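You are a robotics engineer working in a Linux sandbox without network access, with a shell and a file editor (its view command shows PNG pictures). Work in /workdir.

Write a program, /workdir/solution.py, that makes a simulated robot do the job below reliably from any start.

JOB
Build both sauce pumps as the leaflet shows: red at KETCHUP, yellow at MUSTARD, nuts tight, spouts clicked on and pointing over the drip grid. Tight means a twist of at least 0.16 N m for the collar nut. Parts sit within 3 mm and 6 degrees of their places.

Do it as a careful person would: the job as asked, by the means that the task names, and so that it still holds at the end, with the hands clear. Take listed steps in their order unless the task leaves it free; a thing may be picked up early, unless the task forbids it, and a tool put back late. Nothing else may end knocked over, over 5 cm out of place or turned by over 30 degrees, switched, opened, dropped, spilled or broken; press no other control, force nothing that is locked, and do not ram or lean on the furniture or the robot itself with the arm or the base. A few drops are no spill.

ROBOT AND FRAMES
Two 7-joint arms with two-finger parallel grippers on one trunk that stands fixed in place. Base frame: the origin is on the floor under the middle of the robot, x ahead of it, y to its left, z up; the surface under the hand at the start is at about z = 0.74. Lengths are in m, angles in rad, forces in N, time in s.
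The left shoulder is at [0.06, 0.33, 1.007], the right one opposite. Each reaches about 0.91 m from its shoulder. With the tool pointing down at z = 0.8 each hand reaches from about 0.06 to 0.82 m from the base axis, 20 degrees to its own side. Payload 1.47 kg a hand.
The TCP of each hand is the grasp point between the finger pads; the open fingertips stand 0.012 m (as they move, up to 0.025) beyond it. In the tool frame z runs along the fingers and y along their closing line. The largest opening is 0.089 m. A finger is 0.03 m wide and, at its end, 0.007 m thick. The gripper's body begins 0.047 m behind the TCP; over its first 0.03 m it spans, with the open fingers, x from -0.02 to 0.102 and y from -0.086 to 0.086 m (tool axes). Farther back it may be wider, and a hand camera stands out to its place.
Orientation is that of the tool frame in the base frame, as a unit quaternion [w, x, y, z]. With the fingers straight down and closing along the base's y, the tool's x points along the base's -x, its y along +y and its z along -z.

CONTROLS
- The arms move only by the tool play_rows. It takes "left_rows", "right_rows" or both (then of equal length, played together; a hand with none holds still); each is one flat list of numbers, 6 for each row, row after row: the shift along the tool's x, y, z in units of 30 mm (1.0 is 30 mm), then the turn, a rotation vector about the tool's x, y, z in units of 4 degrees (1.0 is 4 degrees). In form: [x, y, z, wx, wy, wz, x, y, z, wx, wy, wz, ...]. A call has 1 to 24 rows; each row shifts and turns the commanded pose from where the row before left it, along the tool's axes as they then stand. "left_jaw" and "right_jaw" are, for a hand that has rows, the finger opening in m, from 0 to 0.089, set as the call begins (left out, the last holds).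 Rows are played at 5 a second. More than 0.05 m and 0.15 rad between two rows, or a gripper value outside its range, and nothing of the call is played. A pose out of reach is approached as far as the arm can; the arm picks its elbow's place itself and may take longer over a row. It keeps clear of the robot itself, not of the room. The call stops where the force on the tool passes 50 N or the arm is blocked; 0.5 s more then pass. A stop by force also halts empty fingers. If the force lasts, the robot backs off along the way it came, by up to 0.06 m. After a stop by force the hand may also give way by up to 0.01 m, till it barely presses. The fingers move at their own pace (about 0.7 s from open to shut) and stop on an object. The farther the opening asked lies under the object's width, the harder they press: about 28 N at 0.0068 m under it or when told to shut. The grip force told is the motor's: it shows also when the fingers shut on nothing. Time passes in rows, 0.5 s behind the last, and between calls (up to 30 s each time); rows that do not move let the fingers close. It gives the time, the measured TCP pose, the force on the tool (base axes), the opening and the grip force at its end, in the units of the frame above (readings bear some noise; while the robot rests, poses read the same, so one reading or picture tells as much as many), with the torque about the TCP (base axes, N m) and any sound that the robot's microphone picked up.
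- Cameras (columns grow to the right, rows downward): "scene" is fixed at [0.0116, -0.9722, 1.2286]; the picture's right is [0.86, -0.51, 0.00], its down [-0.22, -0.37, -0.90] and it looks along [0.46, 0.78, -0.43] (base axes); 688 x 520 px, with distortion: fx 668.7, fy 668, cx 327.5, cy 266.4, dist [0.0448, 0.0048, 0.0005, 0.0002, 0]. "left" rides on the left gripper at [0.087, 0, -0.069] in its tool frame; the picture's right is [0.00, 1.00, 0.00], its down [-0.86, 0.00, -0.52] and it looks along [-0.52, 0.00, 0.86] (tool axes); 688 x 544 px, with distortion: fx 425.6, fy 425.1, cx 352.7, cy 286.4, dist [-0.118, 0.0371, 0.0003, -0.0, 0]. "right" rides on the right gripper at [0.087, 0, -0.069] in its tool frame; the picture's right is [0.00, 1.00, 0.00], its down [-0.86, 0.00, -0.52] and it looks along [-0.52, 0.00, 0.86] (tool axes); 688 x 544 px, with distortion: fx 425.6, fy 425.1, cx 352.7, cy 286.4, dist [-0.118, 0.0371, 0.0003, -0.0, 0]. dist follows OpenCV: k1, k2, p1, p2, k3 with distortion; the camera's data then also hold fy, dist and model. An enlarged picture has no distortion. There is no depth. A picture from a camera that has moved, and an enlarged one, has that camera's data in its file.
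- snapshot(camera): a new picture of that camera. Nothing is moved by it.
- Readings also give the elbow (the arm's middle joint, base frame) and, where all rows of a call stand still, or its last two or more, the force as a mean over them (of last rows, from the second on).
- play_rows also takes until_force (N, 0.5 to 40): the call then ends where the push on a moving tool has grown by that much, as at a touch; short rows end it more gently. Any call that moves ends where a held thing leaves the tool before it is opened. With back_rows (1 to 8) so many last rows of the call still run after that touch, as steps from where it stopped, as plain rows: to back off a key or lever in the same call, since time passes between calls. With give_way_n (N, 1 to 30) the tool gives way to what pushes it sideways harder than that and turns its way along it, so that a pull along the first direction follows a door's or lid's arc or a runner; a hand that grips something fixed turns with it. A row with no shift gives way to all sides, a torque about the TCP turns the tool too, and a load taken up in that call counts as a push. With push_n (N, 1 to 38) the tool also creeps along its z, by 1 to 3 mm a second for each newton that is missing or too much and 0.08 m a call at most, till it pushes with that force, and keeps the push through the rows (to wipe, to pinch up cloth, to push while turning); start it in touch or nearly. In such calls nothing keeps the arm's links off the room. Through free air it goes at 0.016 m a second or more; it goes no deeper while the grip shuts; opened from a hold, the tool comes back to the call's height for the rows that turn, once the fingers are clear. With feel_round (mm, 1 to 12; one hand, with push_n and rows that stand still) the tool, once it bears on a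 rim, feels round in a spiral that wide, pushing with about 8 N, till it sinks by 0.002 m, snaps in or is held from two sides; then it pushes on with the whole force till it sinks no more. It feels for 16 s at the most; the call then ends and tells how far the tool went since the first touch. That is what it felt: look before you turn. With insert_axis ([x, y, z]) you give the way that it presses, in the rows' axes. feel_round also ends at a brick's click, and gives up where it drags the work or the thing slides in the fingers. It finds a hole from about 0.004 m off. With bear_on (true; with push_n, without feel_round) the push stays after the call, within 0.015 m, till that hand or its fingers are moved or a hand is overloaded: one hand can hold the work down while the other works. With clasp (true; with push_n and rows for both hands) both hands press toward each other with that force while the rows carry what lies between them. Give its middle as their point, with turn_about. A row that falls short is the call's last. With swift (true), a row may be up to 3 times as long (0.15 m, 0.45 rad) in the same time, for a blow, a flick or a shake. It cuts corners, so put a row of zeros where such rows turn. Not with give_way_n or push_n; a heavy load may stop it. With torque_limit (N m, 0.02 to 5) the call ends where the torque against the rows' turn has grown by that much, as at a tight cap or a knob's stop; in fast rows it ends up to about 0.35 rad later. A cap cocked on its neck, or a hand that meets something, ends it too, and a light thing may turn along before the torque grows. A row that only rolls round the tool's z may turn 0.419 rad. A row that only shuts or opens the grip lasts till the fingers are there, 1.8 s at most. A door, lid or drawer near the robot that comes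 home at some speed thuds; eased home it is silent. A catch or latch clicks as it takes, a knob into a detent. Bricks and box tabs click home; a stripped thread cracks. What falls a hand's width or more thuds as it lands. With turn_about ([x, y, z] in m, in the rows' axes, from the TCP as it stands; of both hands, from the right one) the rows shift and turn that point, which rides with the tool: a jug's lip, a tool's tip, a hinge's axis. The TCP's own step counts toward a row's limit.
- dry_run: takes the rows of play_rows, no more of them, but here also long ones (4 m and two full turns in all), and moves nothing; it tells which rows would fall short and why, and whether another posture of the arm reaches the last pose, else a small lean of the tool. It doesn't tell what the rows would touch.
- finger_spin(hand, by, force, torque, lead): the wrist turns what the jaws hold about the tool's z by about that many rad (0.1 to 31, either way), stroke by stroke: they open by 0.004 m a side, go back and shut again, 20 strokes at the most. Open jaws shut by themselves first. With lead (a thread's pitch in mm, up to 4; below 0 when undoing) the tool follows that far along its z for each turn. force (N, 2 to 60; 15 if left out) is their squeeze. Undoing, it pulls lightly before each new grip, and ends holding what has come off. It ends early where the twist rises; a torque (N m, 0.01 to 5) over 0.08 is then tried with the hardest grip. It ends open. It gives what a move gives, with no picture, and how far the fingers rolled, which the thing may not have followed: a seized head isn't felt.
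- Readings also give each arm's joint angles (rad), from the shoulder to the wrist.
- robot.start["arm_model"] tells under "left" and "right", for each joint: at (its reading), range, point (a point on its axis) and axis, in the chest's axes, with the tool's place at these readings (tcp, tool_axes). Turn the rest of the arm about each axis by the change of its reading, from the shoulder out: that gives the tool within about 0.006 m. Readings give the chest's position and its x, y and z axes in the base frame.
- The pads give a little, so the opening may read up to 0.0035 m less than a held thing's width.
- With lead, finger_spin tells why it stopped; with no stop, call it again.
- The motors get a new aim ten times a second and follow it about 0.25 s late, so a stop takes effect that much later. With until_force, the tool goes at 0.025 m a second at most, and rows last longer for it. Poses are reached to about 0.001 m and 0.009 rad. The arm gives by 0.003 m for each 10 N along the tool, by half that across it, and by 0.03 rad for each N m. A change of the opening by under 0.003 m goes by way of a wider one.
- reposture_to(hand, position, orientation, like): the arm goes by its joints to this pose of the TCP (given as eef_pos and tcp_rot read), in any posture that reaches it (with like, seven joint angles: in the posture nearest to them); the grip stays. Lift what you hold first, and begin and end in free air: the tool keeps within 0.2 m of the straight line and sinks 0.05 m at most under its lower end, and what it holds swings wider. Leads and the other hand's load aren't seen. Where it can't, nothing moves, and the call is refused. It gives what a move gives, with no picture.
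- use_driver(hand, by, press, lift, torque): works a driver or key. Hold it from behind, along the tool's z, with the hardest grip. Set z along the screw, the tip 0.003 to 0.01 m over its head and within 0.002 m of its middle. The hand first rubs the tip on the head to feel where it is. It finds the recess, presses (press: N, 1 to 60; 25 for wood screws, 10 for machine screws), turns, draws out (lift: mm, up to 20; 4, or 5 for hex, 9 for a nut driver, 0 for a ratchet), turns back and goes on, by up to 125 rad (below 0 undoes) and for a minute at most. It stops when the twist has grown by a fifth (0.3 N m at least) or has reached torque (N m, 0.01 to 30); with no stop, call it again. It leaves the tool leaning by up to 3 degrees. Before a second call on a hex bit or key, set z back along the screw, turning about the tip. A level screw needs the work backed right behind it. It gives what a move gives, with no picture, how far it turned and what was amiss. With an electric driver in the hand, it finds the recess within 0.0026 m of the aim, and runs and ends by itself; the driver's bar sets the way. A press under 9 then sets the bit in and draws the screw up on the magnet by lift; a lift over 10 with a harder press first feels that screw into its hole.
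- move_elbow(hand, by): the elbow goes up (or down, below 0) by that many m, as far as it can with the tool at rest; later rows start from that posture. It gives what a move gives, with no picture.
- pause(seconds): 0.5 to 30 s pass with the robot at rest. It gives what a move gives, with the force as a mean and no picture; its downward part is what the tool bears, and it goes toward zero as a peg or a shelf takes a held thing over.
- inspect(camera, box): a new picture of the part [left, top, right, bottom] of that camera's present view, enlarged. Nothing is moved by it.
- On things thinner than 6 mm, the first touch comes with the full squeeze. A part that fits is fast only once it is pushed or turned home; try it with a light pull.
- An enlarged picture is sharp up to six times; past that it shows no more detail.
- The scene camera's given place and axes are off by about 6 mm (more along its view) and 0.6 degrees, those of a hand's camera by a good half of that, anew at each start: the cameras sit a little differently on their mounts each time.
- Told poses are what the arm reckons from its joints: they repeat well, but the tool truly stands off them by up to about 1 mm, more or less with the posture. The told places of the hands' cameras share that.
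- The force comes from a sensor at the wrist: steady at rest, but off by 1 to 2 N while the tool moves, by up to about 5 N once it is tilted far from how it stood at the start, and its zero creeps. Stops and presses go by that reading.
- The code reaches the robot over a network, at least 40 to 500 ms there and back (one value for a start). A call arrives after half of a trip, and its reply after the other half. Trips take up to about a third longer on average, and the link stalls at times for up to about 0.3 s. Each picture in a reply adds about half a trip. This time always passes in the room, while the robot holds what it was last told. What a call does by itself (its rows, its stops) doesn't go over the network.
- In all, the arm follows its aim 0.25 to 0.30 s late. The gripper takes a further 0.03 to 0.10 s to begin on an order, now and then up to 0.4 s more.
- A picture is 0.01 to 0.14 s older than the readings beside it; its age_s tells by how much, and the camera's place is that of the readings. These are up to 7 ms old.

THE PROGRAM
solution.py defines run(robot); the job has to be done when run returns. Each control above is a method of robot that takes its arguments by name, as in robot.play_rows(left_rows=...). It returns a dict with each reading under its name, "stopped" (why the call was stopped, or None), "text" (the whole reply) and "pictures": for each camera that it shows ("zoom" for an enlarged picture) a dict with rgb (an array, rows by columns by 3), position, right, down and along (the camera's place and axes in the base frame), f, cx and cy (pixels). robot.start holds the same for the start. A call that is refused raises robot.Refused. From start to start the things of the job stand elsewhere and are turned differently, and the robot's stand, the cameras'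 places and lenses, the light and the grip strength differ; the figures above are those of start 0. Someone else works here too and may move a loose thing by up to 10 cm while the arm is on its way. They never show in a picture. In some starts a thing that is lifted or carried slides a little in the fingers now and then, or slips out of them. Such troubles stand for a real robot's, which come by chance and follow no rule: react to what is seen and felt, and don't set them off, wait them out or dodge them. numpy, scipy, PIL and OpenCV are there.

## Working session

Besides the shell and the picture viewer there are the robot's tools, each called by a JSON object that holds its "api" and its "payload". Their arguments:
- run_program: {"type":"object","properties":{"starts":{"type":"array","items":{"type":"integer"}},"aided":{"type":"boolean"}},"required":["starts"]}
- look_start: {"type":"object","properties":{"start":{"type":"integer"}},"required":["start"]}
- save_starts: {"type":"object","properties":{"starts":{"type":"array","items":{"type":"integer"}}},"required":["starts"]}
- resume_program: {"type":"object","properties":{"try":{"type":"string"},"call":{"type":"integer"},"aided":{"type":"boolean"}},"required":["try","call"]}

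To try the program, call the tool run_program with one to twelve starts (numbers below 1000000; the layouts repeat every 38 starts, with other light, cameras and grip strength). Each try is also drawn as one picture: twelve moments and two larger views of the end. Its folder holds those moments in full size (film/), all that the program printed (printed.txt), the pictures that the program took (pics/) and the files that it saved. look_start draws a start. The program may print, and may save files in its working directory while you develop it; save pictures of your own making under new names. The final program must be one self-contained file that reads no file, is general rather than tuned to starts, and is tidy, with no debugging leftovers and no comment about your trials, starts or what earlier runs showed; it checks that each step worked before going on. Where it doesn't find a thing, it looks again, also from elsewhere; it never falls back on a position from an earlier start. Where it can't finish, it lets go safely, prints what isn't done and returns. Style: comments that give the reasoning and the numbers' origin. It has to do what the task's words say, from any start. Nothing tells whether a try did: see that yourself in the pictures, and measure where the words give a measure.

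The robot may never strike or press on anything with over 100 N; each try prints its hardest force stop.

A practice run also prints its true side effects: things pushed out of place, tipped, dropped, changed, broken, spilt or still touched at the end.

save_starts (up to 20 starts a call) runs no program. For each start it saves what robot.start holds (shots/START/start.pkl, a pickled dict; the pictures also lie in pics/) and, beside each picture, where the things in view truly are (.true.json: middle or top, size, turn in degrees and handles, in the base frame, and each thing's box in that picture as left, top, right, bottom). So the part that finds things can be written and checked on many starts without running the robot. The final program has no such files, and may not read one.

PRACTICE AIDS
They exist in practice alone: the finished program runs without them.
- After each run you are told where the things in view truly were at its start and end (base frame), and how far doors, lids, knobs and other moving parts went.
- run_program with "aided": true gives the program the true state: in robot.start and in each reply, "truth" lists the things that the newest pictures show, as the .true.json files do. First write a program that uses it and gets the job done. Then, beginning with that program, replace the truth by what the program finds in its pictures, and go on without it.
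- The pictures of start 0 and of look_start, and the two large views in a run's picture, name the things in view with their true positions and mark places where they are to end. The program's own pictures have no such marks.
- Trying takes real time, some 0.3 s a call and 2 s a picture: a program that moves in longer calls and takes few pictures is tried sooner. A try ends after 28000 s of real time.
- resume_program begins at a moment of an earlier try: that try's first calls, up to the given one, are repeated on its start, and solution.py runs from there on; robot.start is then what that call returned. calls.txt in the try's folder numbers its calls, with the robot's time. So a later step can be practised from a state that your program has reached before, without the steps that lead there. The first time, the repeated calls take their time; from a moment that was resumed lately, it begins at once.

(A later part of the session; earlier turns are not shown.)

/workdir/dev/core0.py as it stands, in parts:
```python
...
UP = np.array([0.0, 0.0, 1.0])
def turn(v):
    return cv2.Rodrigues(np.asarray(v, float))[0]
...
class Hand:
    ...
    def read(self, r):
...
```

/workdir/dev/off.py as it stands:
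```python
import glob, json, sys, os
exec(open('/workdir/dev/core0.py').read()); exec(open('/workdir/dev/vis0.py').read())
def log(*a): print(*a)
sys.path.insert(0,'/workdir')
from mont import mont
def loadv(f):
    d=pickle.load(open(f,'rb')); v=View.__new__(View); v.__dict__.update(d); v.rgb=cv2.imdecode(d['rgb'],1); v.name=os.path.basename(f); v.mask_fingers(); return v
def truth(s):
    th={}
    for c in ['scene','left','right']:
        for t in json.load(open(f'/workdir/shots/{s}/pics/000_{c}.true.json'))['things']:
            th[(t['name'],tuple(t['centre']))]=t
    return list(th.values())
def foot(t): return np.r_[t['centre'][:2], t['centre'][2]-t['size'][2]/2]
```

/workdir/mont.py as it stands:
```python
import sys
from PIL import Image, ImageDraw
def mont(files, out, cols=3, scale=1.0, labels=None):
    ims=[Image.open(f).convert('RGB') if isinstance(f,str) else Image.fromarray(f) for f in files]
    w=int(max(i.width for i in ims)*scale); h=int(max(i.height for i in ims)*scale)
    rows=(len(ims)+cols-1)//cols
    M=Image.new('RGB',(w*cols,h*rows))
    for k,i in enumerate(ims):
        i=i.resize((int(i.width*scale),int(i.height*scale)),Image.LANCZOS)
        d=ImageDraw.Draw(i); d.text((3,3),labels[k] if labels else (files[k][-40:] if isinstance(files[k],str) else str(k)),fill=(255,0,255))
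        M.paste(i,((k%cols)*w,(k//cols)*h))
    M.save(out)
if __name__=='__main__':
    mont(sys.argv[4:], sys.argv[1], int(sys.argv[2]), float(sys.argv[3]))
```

View /workdir/v/m1.png

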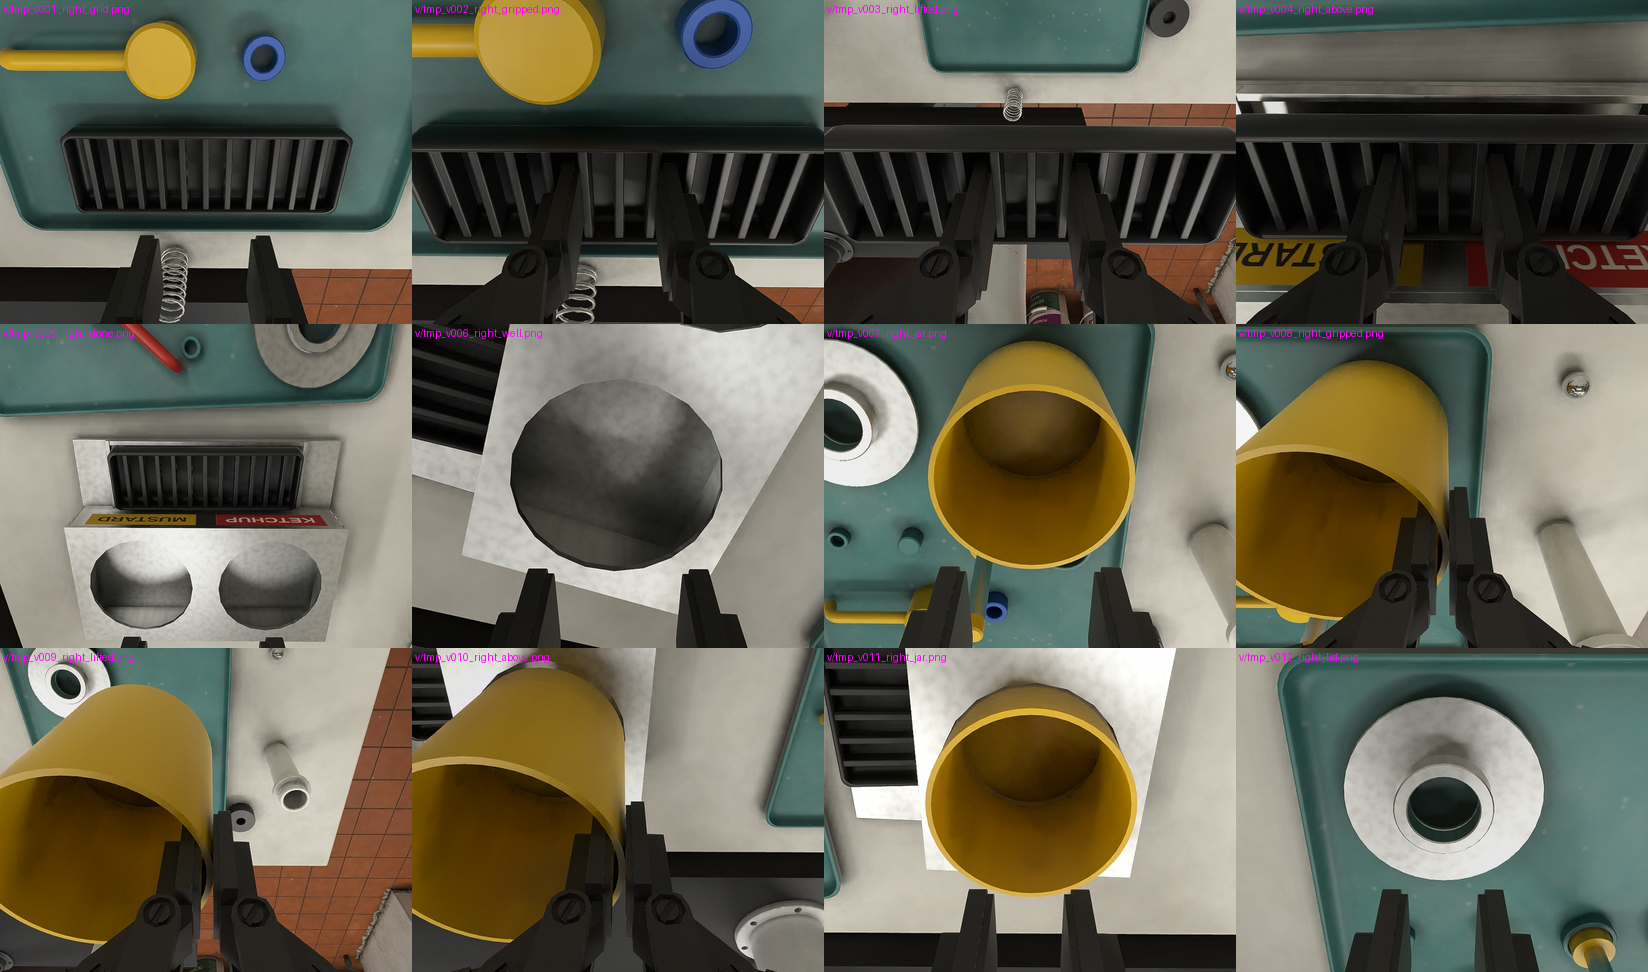

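```bash
cd /workdir && cat > /tmp/a.py <<'E'
exec(open('/workdir/dev/off.py').read())
v=loadv('runs/009_start0/v005_right_done.pkl')
cv2.imwrite('v/a.png',cv2.resize(v.rgb,None,fx=2,fy=2,interpolation=cv2.INTER_CUBIC)[...,::-1])
for t in truth(0): print(t['name'],t['centre'],t['size'],t['yaw'], {k:t[k] for k in t if k not in('name','centre','size','yaw','box')})
E
python3 /tmp/a.py; ls runs/00[2-8]*/ | head -120; grep -n "truth" runs/009_start0/log.txt | head
```

```text
sauce pump stand [0.436, -0.043, 0.773] [0.244, 0.184, 0.066] 178.0 {'tilt': 0, 'foot_top_z': [0.74, 0.806]}
drip grid [0.298, -0.385, 0.753] [0.17, 0.055, 0.018] -90.0 {'tilt': 0, 'foot_top_z': [0.744, 0.762]}
red sauce jar [0.525, 0.265, 0.794] [0.094, 0.094, 0.1] -90.0 {'tilt': 0, 'foot_top_z': [0.744, 0.844]}
pump lid [0.528, 0.135, 0.755] [0.096, 0.096, 0.022] 11.0 {'tilt': 0, 'foot_top_z': [0.744, 0.766]}
pump cylinder [0.448, 0.423, 0.796] [0.042, 0.042, 0.112] 96.0 {'tilt': 0, 'foot_top_z': [0.74, 0.852]}
valve ball [0.289, 0.177, 0.752] [0.016, 0.016, 0.016] -41.0 {'tilt': 0, 'foot_top_z': [0.744, 0.76]}
return spring [0.527, 0.363, 0.767] [0.023, 0.023, 0.055] -23.0 {'tilt': 0, 'foot_top_z': [0.74, 0.795]}
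red-tipped plunger [0.43, 0.232, 0.794] [0.024, 0.024, 0.1] -90.0 {'tilt': 0, 'foot_top_z': [0.744, 0.844]}
portion ring [0.293, 0.347, 0.747] [0.022, 0.022, 0.014] -145.0 {'tilt': 0, 'foot_top_z': [0.74, 0.754]}
yellow sauce jar [0.525, -0.445, 0.794] [0.094, 0.094, 0.1] -90.0 {'tilt': 0, 'foot_top_z': [0.744, 0.844]}
pump lid [0.525, -0.325, 0.755] [0.096, 0.096, 0.022] -90.0 {'tilt': 0, 'foot_top_z': [0.744, 0.766]}
pump cylinder [0.426, -0.582, 0.796] [0.042, 0.042, 0.112] -167.0 {'tilt': 0, 'foot_top_z': [0.74, 0.852]}
valve ball [0.557, -0.567, 0.748] [0.016, 0.016, 0.016] 130.0 {'tilt': 25, 'foot_top_z': [0.736, 0.76]}
return spring [0.215, -0.36, 0.767] [0.023, 0.023, 0.055] -135.0 {'tilt': 0, 'foot_top_z': [0.74, 0.795]}
yellow-tipped plunger [0.43, -0.412, 0.794] [0.024, 0.024, 0.1] -90.0 {'tilt': 0, 'foot_top_z': [0.744, 0.844]}
portion ring [0.365, -0.415, 0.751] [0.022, 0.022, 0.014] -90.0 {'tilt': 0, 'foot_top_z': [0.744, 0.758]}
runs/002_start0/:
calls.txt
film
film.png
pics
printed.txt
solution.py

runs/003_start0/:
calls.txt
film
film.png
pics
printed.txt
solution.py

runs/004_start0/:
calls.txt
film
film.png
pics
printed.txt
solution.py

runs/005_start0/:
calls.txt
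film
film.png
pics
printed.txt
solution.py

runs/006_start0/:
calls.txt
film
film.png
pics
printed.txt
solution.py

runs/006_start10/:
calls.txt
film
film.png
pics
printed.txt
solution.py

runs/006_start17/:
calls.txt
film
film.png
pics
printed.txt
solution.py

runs/007_start0/:
calls.txt
film
film.png
log.txt
pics
printed.txt
solution.py

runs/008_start0/:
calls.txt
film
film.png
log.txt
pics
printed.txt
solution.py
v001_left_start.pkl
v002_right_start.pkl
v003_right_survey.pkl
v004_left_survey.pkl
v005_left_survey.pkl
v006_left_survey.pkl
v007_left_survey.pkl
v008_right_survey.pkl
v009_right_survey.pkl
v010_right_survey.pkl
v011_right_cal.pkl
v012_right_cal.pkl
v013_right_cal.pkl
v014_right_cal.pkl
v015_right_survey.pkl
v016_left_cal.pkl
v017_left_cal.pkl
v018_left_cal.pkl
v019_left_cal.pkl
v020_left_survey.pkl

runs/008_start17/:
calls.txt
film
film.png
log.txt
pics
printed.txt
solution.py
v001_left_start.pkl
v002_right_start.pkl
v003_right_survey.pkl
v004_left_survey.pkl
v005_left_survey.pkl
v006_left_survey.pkl
v007_left_survey.pkl
v008_right_survey.pkl
v009_right_survey.pkl
v010_right_survey.pkl
v011_right_cal.pkl
v012_right_cal.pkl
v013_right_cal.pkl
v014_right_cal.pkl
v015_right_survey.pkl
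v016_left_cal.pkl
v017_left_cal.pkl
v018_left_cal.pkl
18:   truth sauce pump stand [0.436, -0.043, 0.773] [0.244, 0.184, 0.066] 178.0 0
19:   truth drip grid [0.438, 0.017, 0.761] [0.17, 0.055, 0.018] -2.0 9
42:   truth sauce pump stand [0.436, -0.043, 0.773] [0.244, 0.184, 0.066] 178.0 0
43:   truth red sauce jar [0.525, 0.265, 0.794] [0.094, 0.094, 0.1] -90.0 0
44:   truth yellow sauce jar [0.376, -0.07, 0.798] [0.094, 0.094, 0.1] -90.0 0
65:   truth red sauce jar [0.525, 0.265, 0.794] [0.094, 0.094, 0.1] -90.0 0
66:   truth pump lid [0.528, 0.135, 0.755] [0.096, 0.096, 0.022] 11.0 0
67:   truth yellow sauce jar [0.376, -0.07, 0.798] [0.094, 0.094, 0.1] -89.0 0
68:   truth pump lid [0.374, -0.069, 0.856] [0.096, 0.096, 0.022] -94.0 5
89:   truth red sauce jar [0.525, 0.265, 0.794] [0.094, 0.094, 0.1] -90.0 0
```

View /workdir/v/a.png

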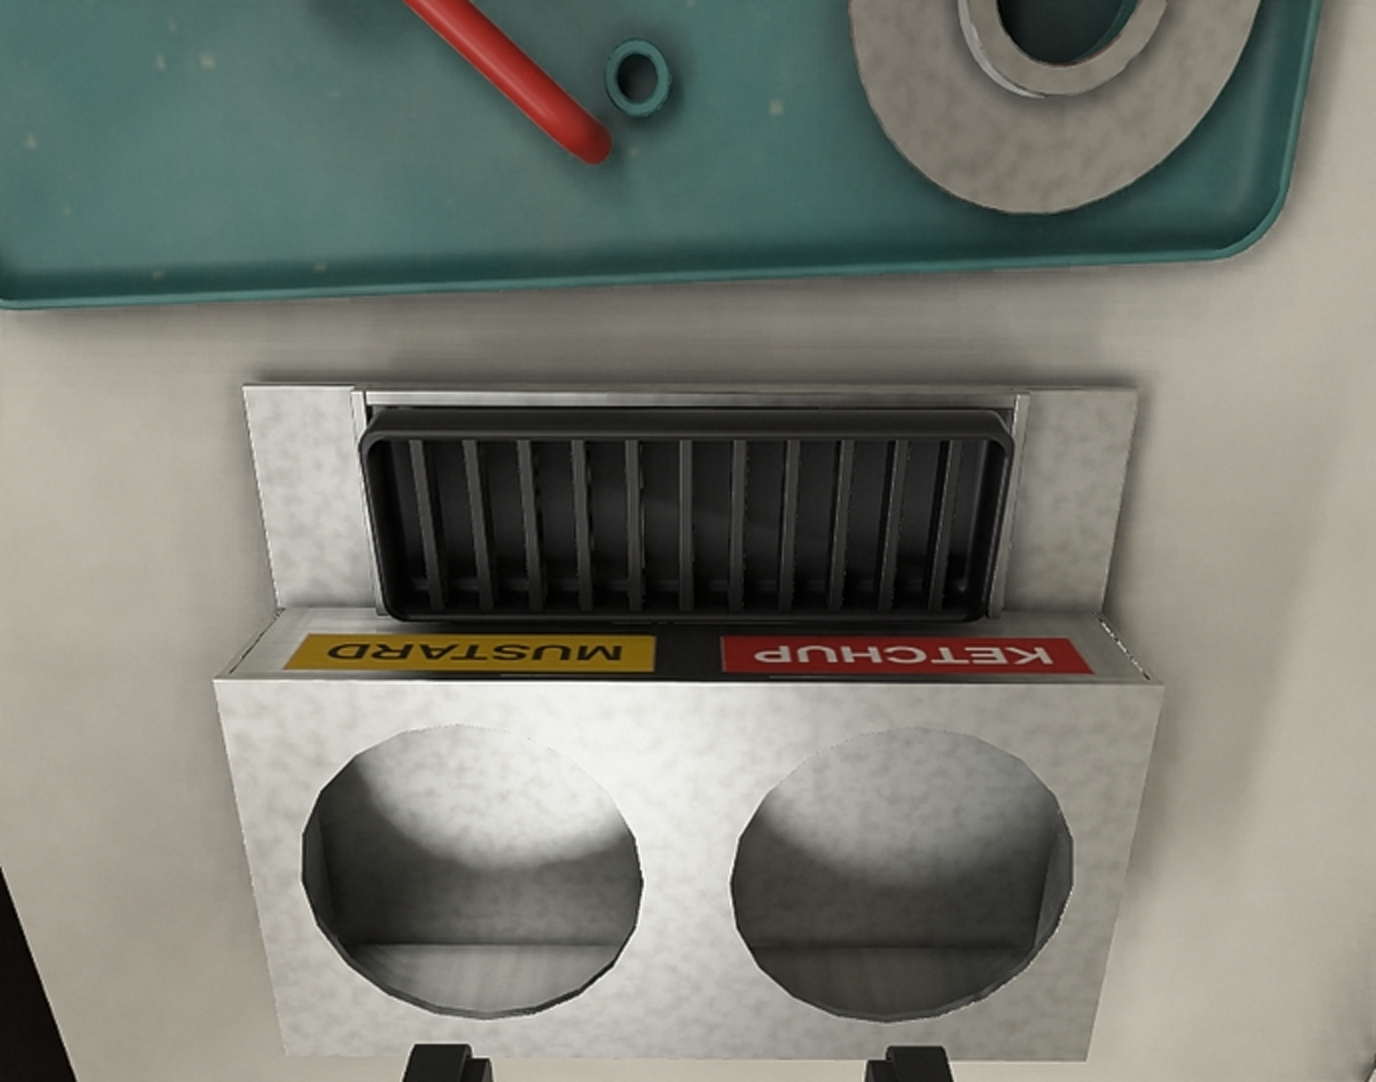

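```bash
cd /workdir && cat > /tmp/a.py <<'E'
exec(open('/workdir/dev/off.py').read())
v=loadv('runs/009_start0/v005_right_done.pkl')
def back(v,uv,z):
    d=v.axes@np.r_[(np.array(uv)-v.c)/v.f,1]
    return v.pos+d*(z-v.pos[2])/d[2]
c=np.array([0.436,-0.043,0]); Rz=turn(np.radians(178)*UP)
def loc(P): return ((P-c)@Rz*1e3).round(1)
print(v.pos,loc(v.pos))
for n,uv,z in [('top FL',(215,679),.806),('top FR',(1163,686),.806),('top BL',(286,1055),.806),('top BR',(1087,1060),.806),
  ('base FL',(243,385),.748),('base FR',(1138,389),.748),('base wall L',(277,610),.748),('base wall R',(1100,615),.748),
  ('rim FLo',(351,391),.756),('rim FLi',(366,404),.756),('rim FRo',(1029,395),.756),('rim FRi',(1014,407),.756),('rim BR',(1002,618),.756),
  ('wellL l',(302,868),.806),('wellL r',(643,880),.806),('wellL t',(465,724),.806),('wellL b',(480,1020),.806),
  ('wellR l',(731,880),.806),('wellR r',(1074,868),.806),('wellR t',(905,726),.806),('wellR b',(885,1022),.806),
  ('grid top F',(690,431),.774),('grid top B',(690,622),.766),('grid bot F',(690,408),.756)]:
    print(n,loc(back(v,(np.array(uv)-.5)/2,z)))
fs=sorted(glob.glob('runs/008_start0/v*.pkl'))
out=[]
for f in fs:
    v=loadv(f); n='v/tmp_'+os.path.basename(f)[:-4]+'.png'; cv2.imwrite(n,v.rgb[...,::-1]); out.append(n)
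mont(out,'v/m1.png',5,0.5)
E
python3 /tmp/a.py; cat dev/e6.py
```

```text
[0.4419 0.1092 1.114 ] [  -0.6 -152.3 1114. ]
top FL [120.3 -30.3 806. ]
top FR [-121.6  -28.3  806. ]
top BL [121.6  91.1 806. ]
top BR [-121.6   92.5  806. ]
base FL [119.6 -91.5 748. ]
base FR [-121.5  -90.1  748. ]
base wall L [120.7 -28.9 748. ]
base wall R [-121.7  -27.2  748. ]
rim FLo [ 88.7 -91.3 756. ]
rim FLi [ 85.1 -88.  756. ]
rim FRo [-90.4 -90.  756. ]
rim FRi [-86.9 -87.  756. ]
rim BR [-91.  -29.1 756. ]
wellL l [106.6  25.5 806. ]
wellL r [ 12.   29.2 806. ]
wellL t [ 57.5 -17.8 806. ]
wellL b [ 61.4  77.8 806. ]
wellR l [-12.6  29.2 806. ]
wellR r [-107.3   25.3  806. ]
wellR t [-56.9 -17.3 806. ]
wellR b [-59.3  78.3 806. ]
grid top F [ -1.  -84.6 774. ]
grid top B [ -1.1 -31.4 766. ]
grid bot F [ -1.  -86.9 756. ]
def stretch(H, p, R):
    z = R[:, 2]; d = p - 0.2468 * z - H.shoulder
    along = d @ z
    return np.hypot(along, np.sqrt(d @ d - along ** 2) - 0.076)
def run(robot):
    L, R = Hand(robot,'left'), Hand(robot,'right')
    truth = robot.start['truth']
    def cam_at(H, c, tilt):
        Rm = aim(H.bearing(c), tilt)
        H.swing(np.array(c)-Rm@CAMERA, Rm)
        H.line(H.aim_p)
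        return snap(H, 'survey')
    for H in (L,R):
        keep(View(robot.start['pictures'][H.side], tool=(H.p,H.R,H.width)), H.side+'_start')
    cam_at(R,[0.42,-0.5,1.18],0.4)
    sl=[cam_at(L,c,t) for c,t in (([0.42,0.0,1.18],0.4),([0.72,0.02,1.18],0.6),([0.74,0.33,1.18],0.55),([0.42,0.33,1.18],0.4))]
    sr=[cam_at(R,c,t) for c,t in (([0.42,-0.17,1.18],0.4),([0.74,-0.17,1.18],0.55),([0.74,-0.5,1.18],0.55))]
    for H,name,sv in ((R,'yellow sauce jar',sr),(L,'red sauce jar',sl)):
        jar=[t for t in truth if t['name']==name][0]; foot=np.r_[jar['centre'][:2],jar['foot_top_z'][0]]
        lid=min([t for t in truth if t['name']=='pump lid'],key=lambda t:abs(t['centre'][1]-foot[1])); lfoot=np.r_[lid['centre'][:2],lid['foot_top_z'][0]]
        b=H.bearing(foot)
        for tilt in np.arange(0,0.6,0.05):
            lean = turn(tilt*np.array([np.sin(b),-np.cos(b),0]))
            p = foot+0.1*UP-0.11*(lean@-UP)
            if stretch(H,p,lean@aim(b))<0.635: break
        H.swing(p+[-0.03,0,0.08], lean@aim(b-2.36))
        views=[]
        for a in (-2.36,-0.79,0.79,2.36):
            H.line(p, lean@aim(b+a), still=2)
            views.append((snap(H,'cal'),0.00015))
        H.mount=calibrate(views+[(v,0.0006) for v in sv], [('jar',foot),('lid',lfoot)])
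        H.line(p+[-0.03,0,0.08])
        cam_at(H,[0.35,H.shoulder[1]*1.5,1.18],0.3)
```

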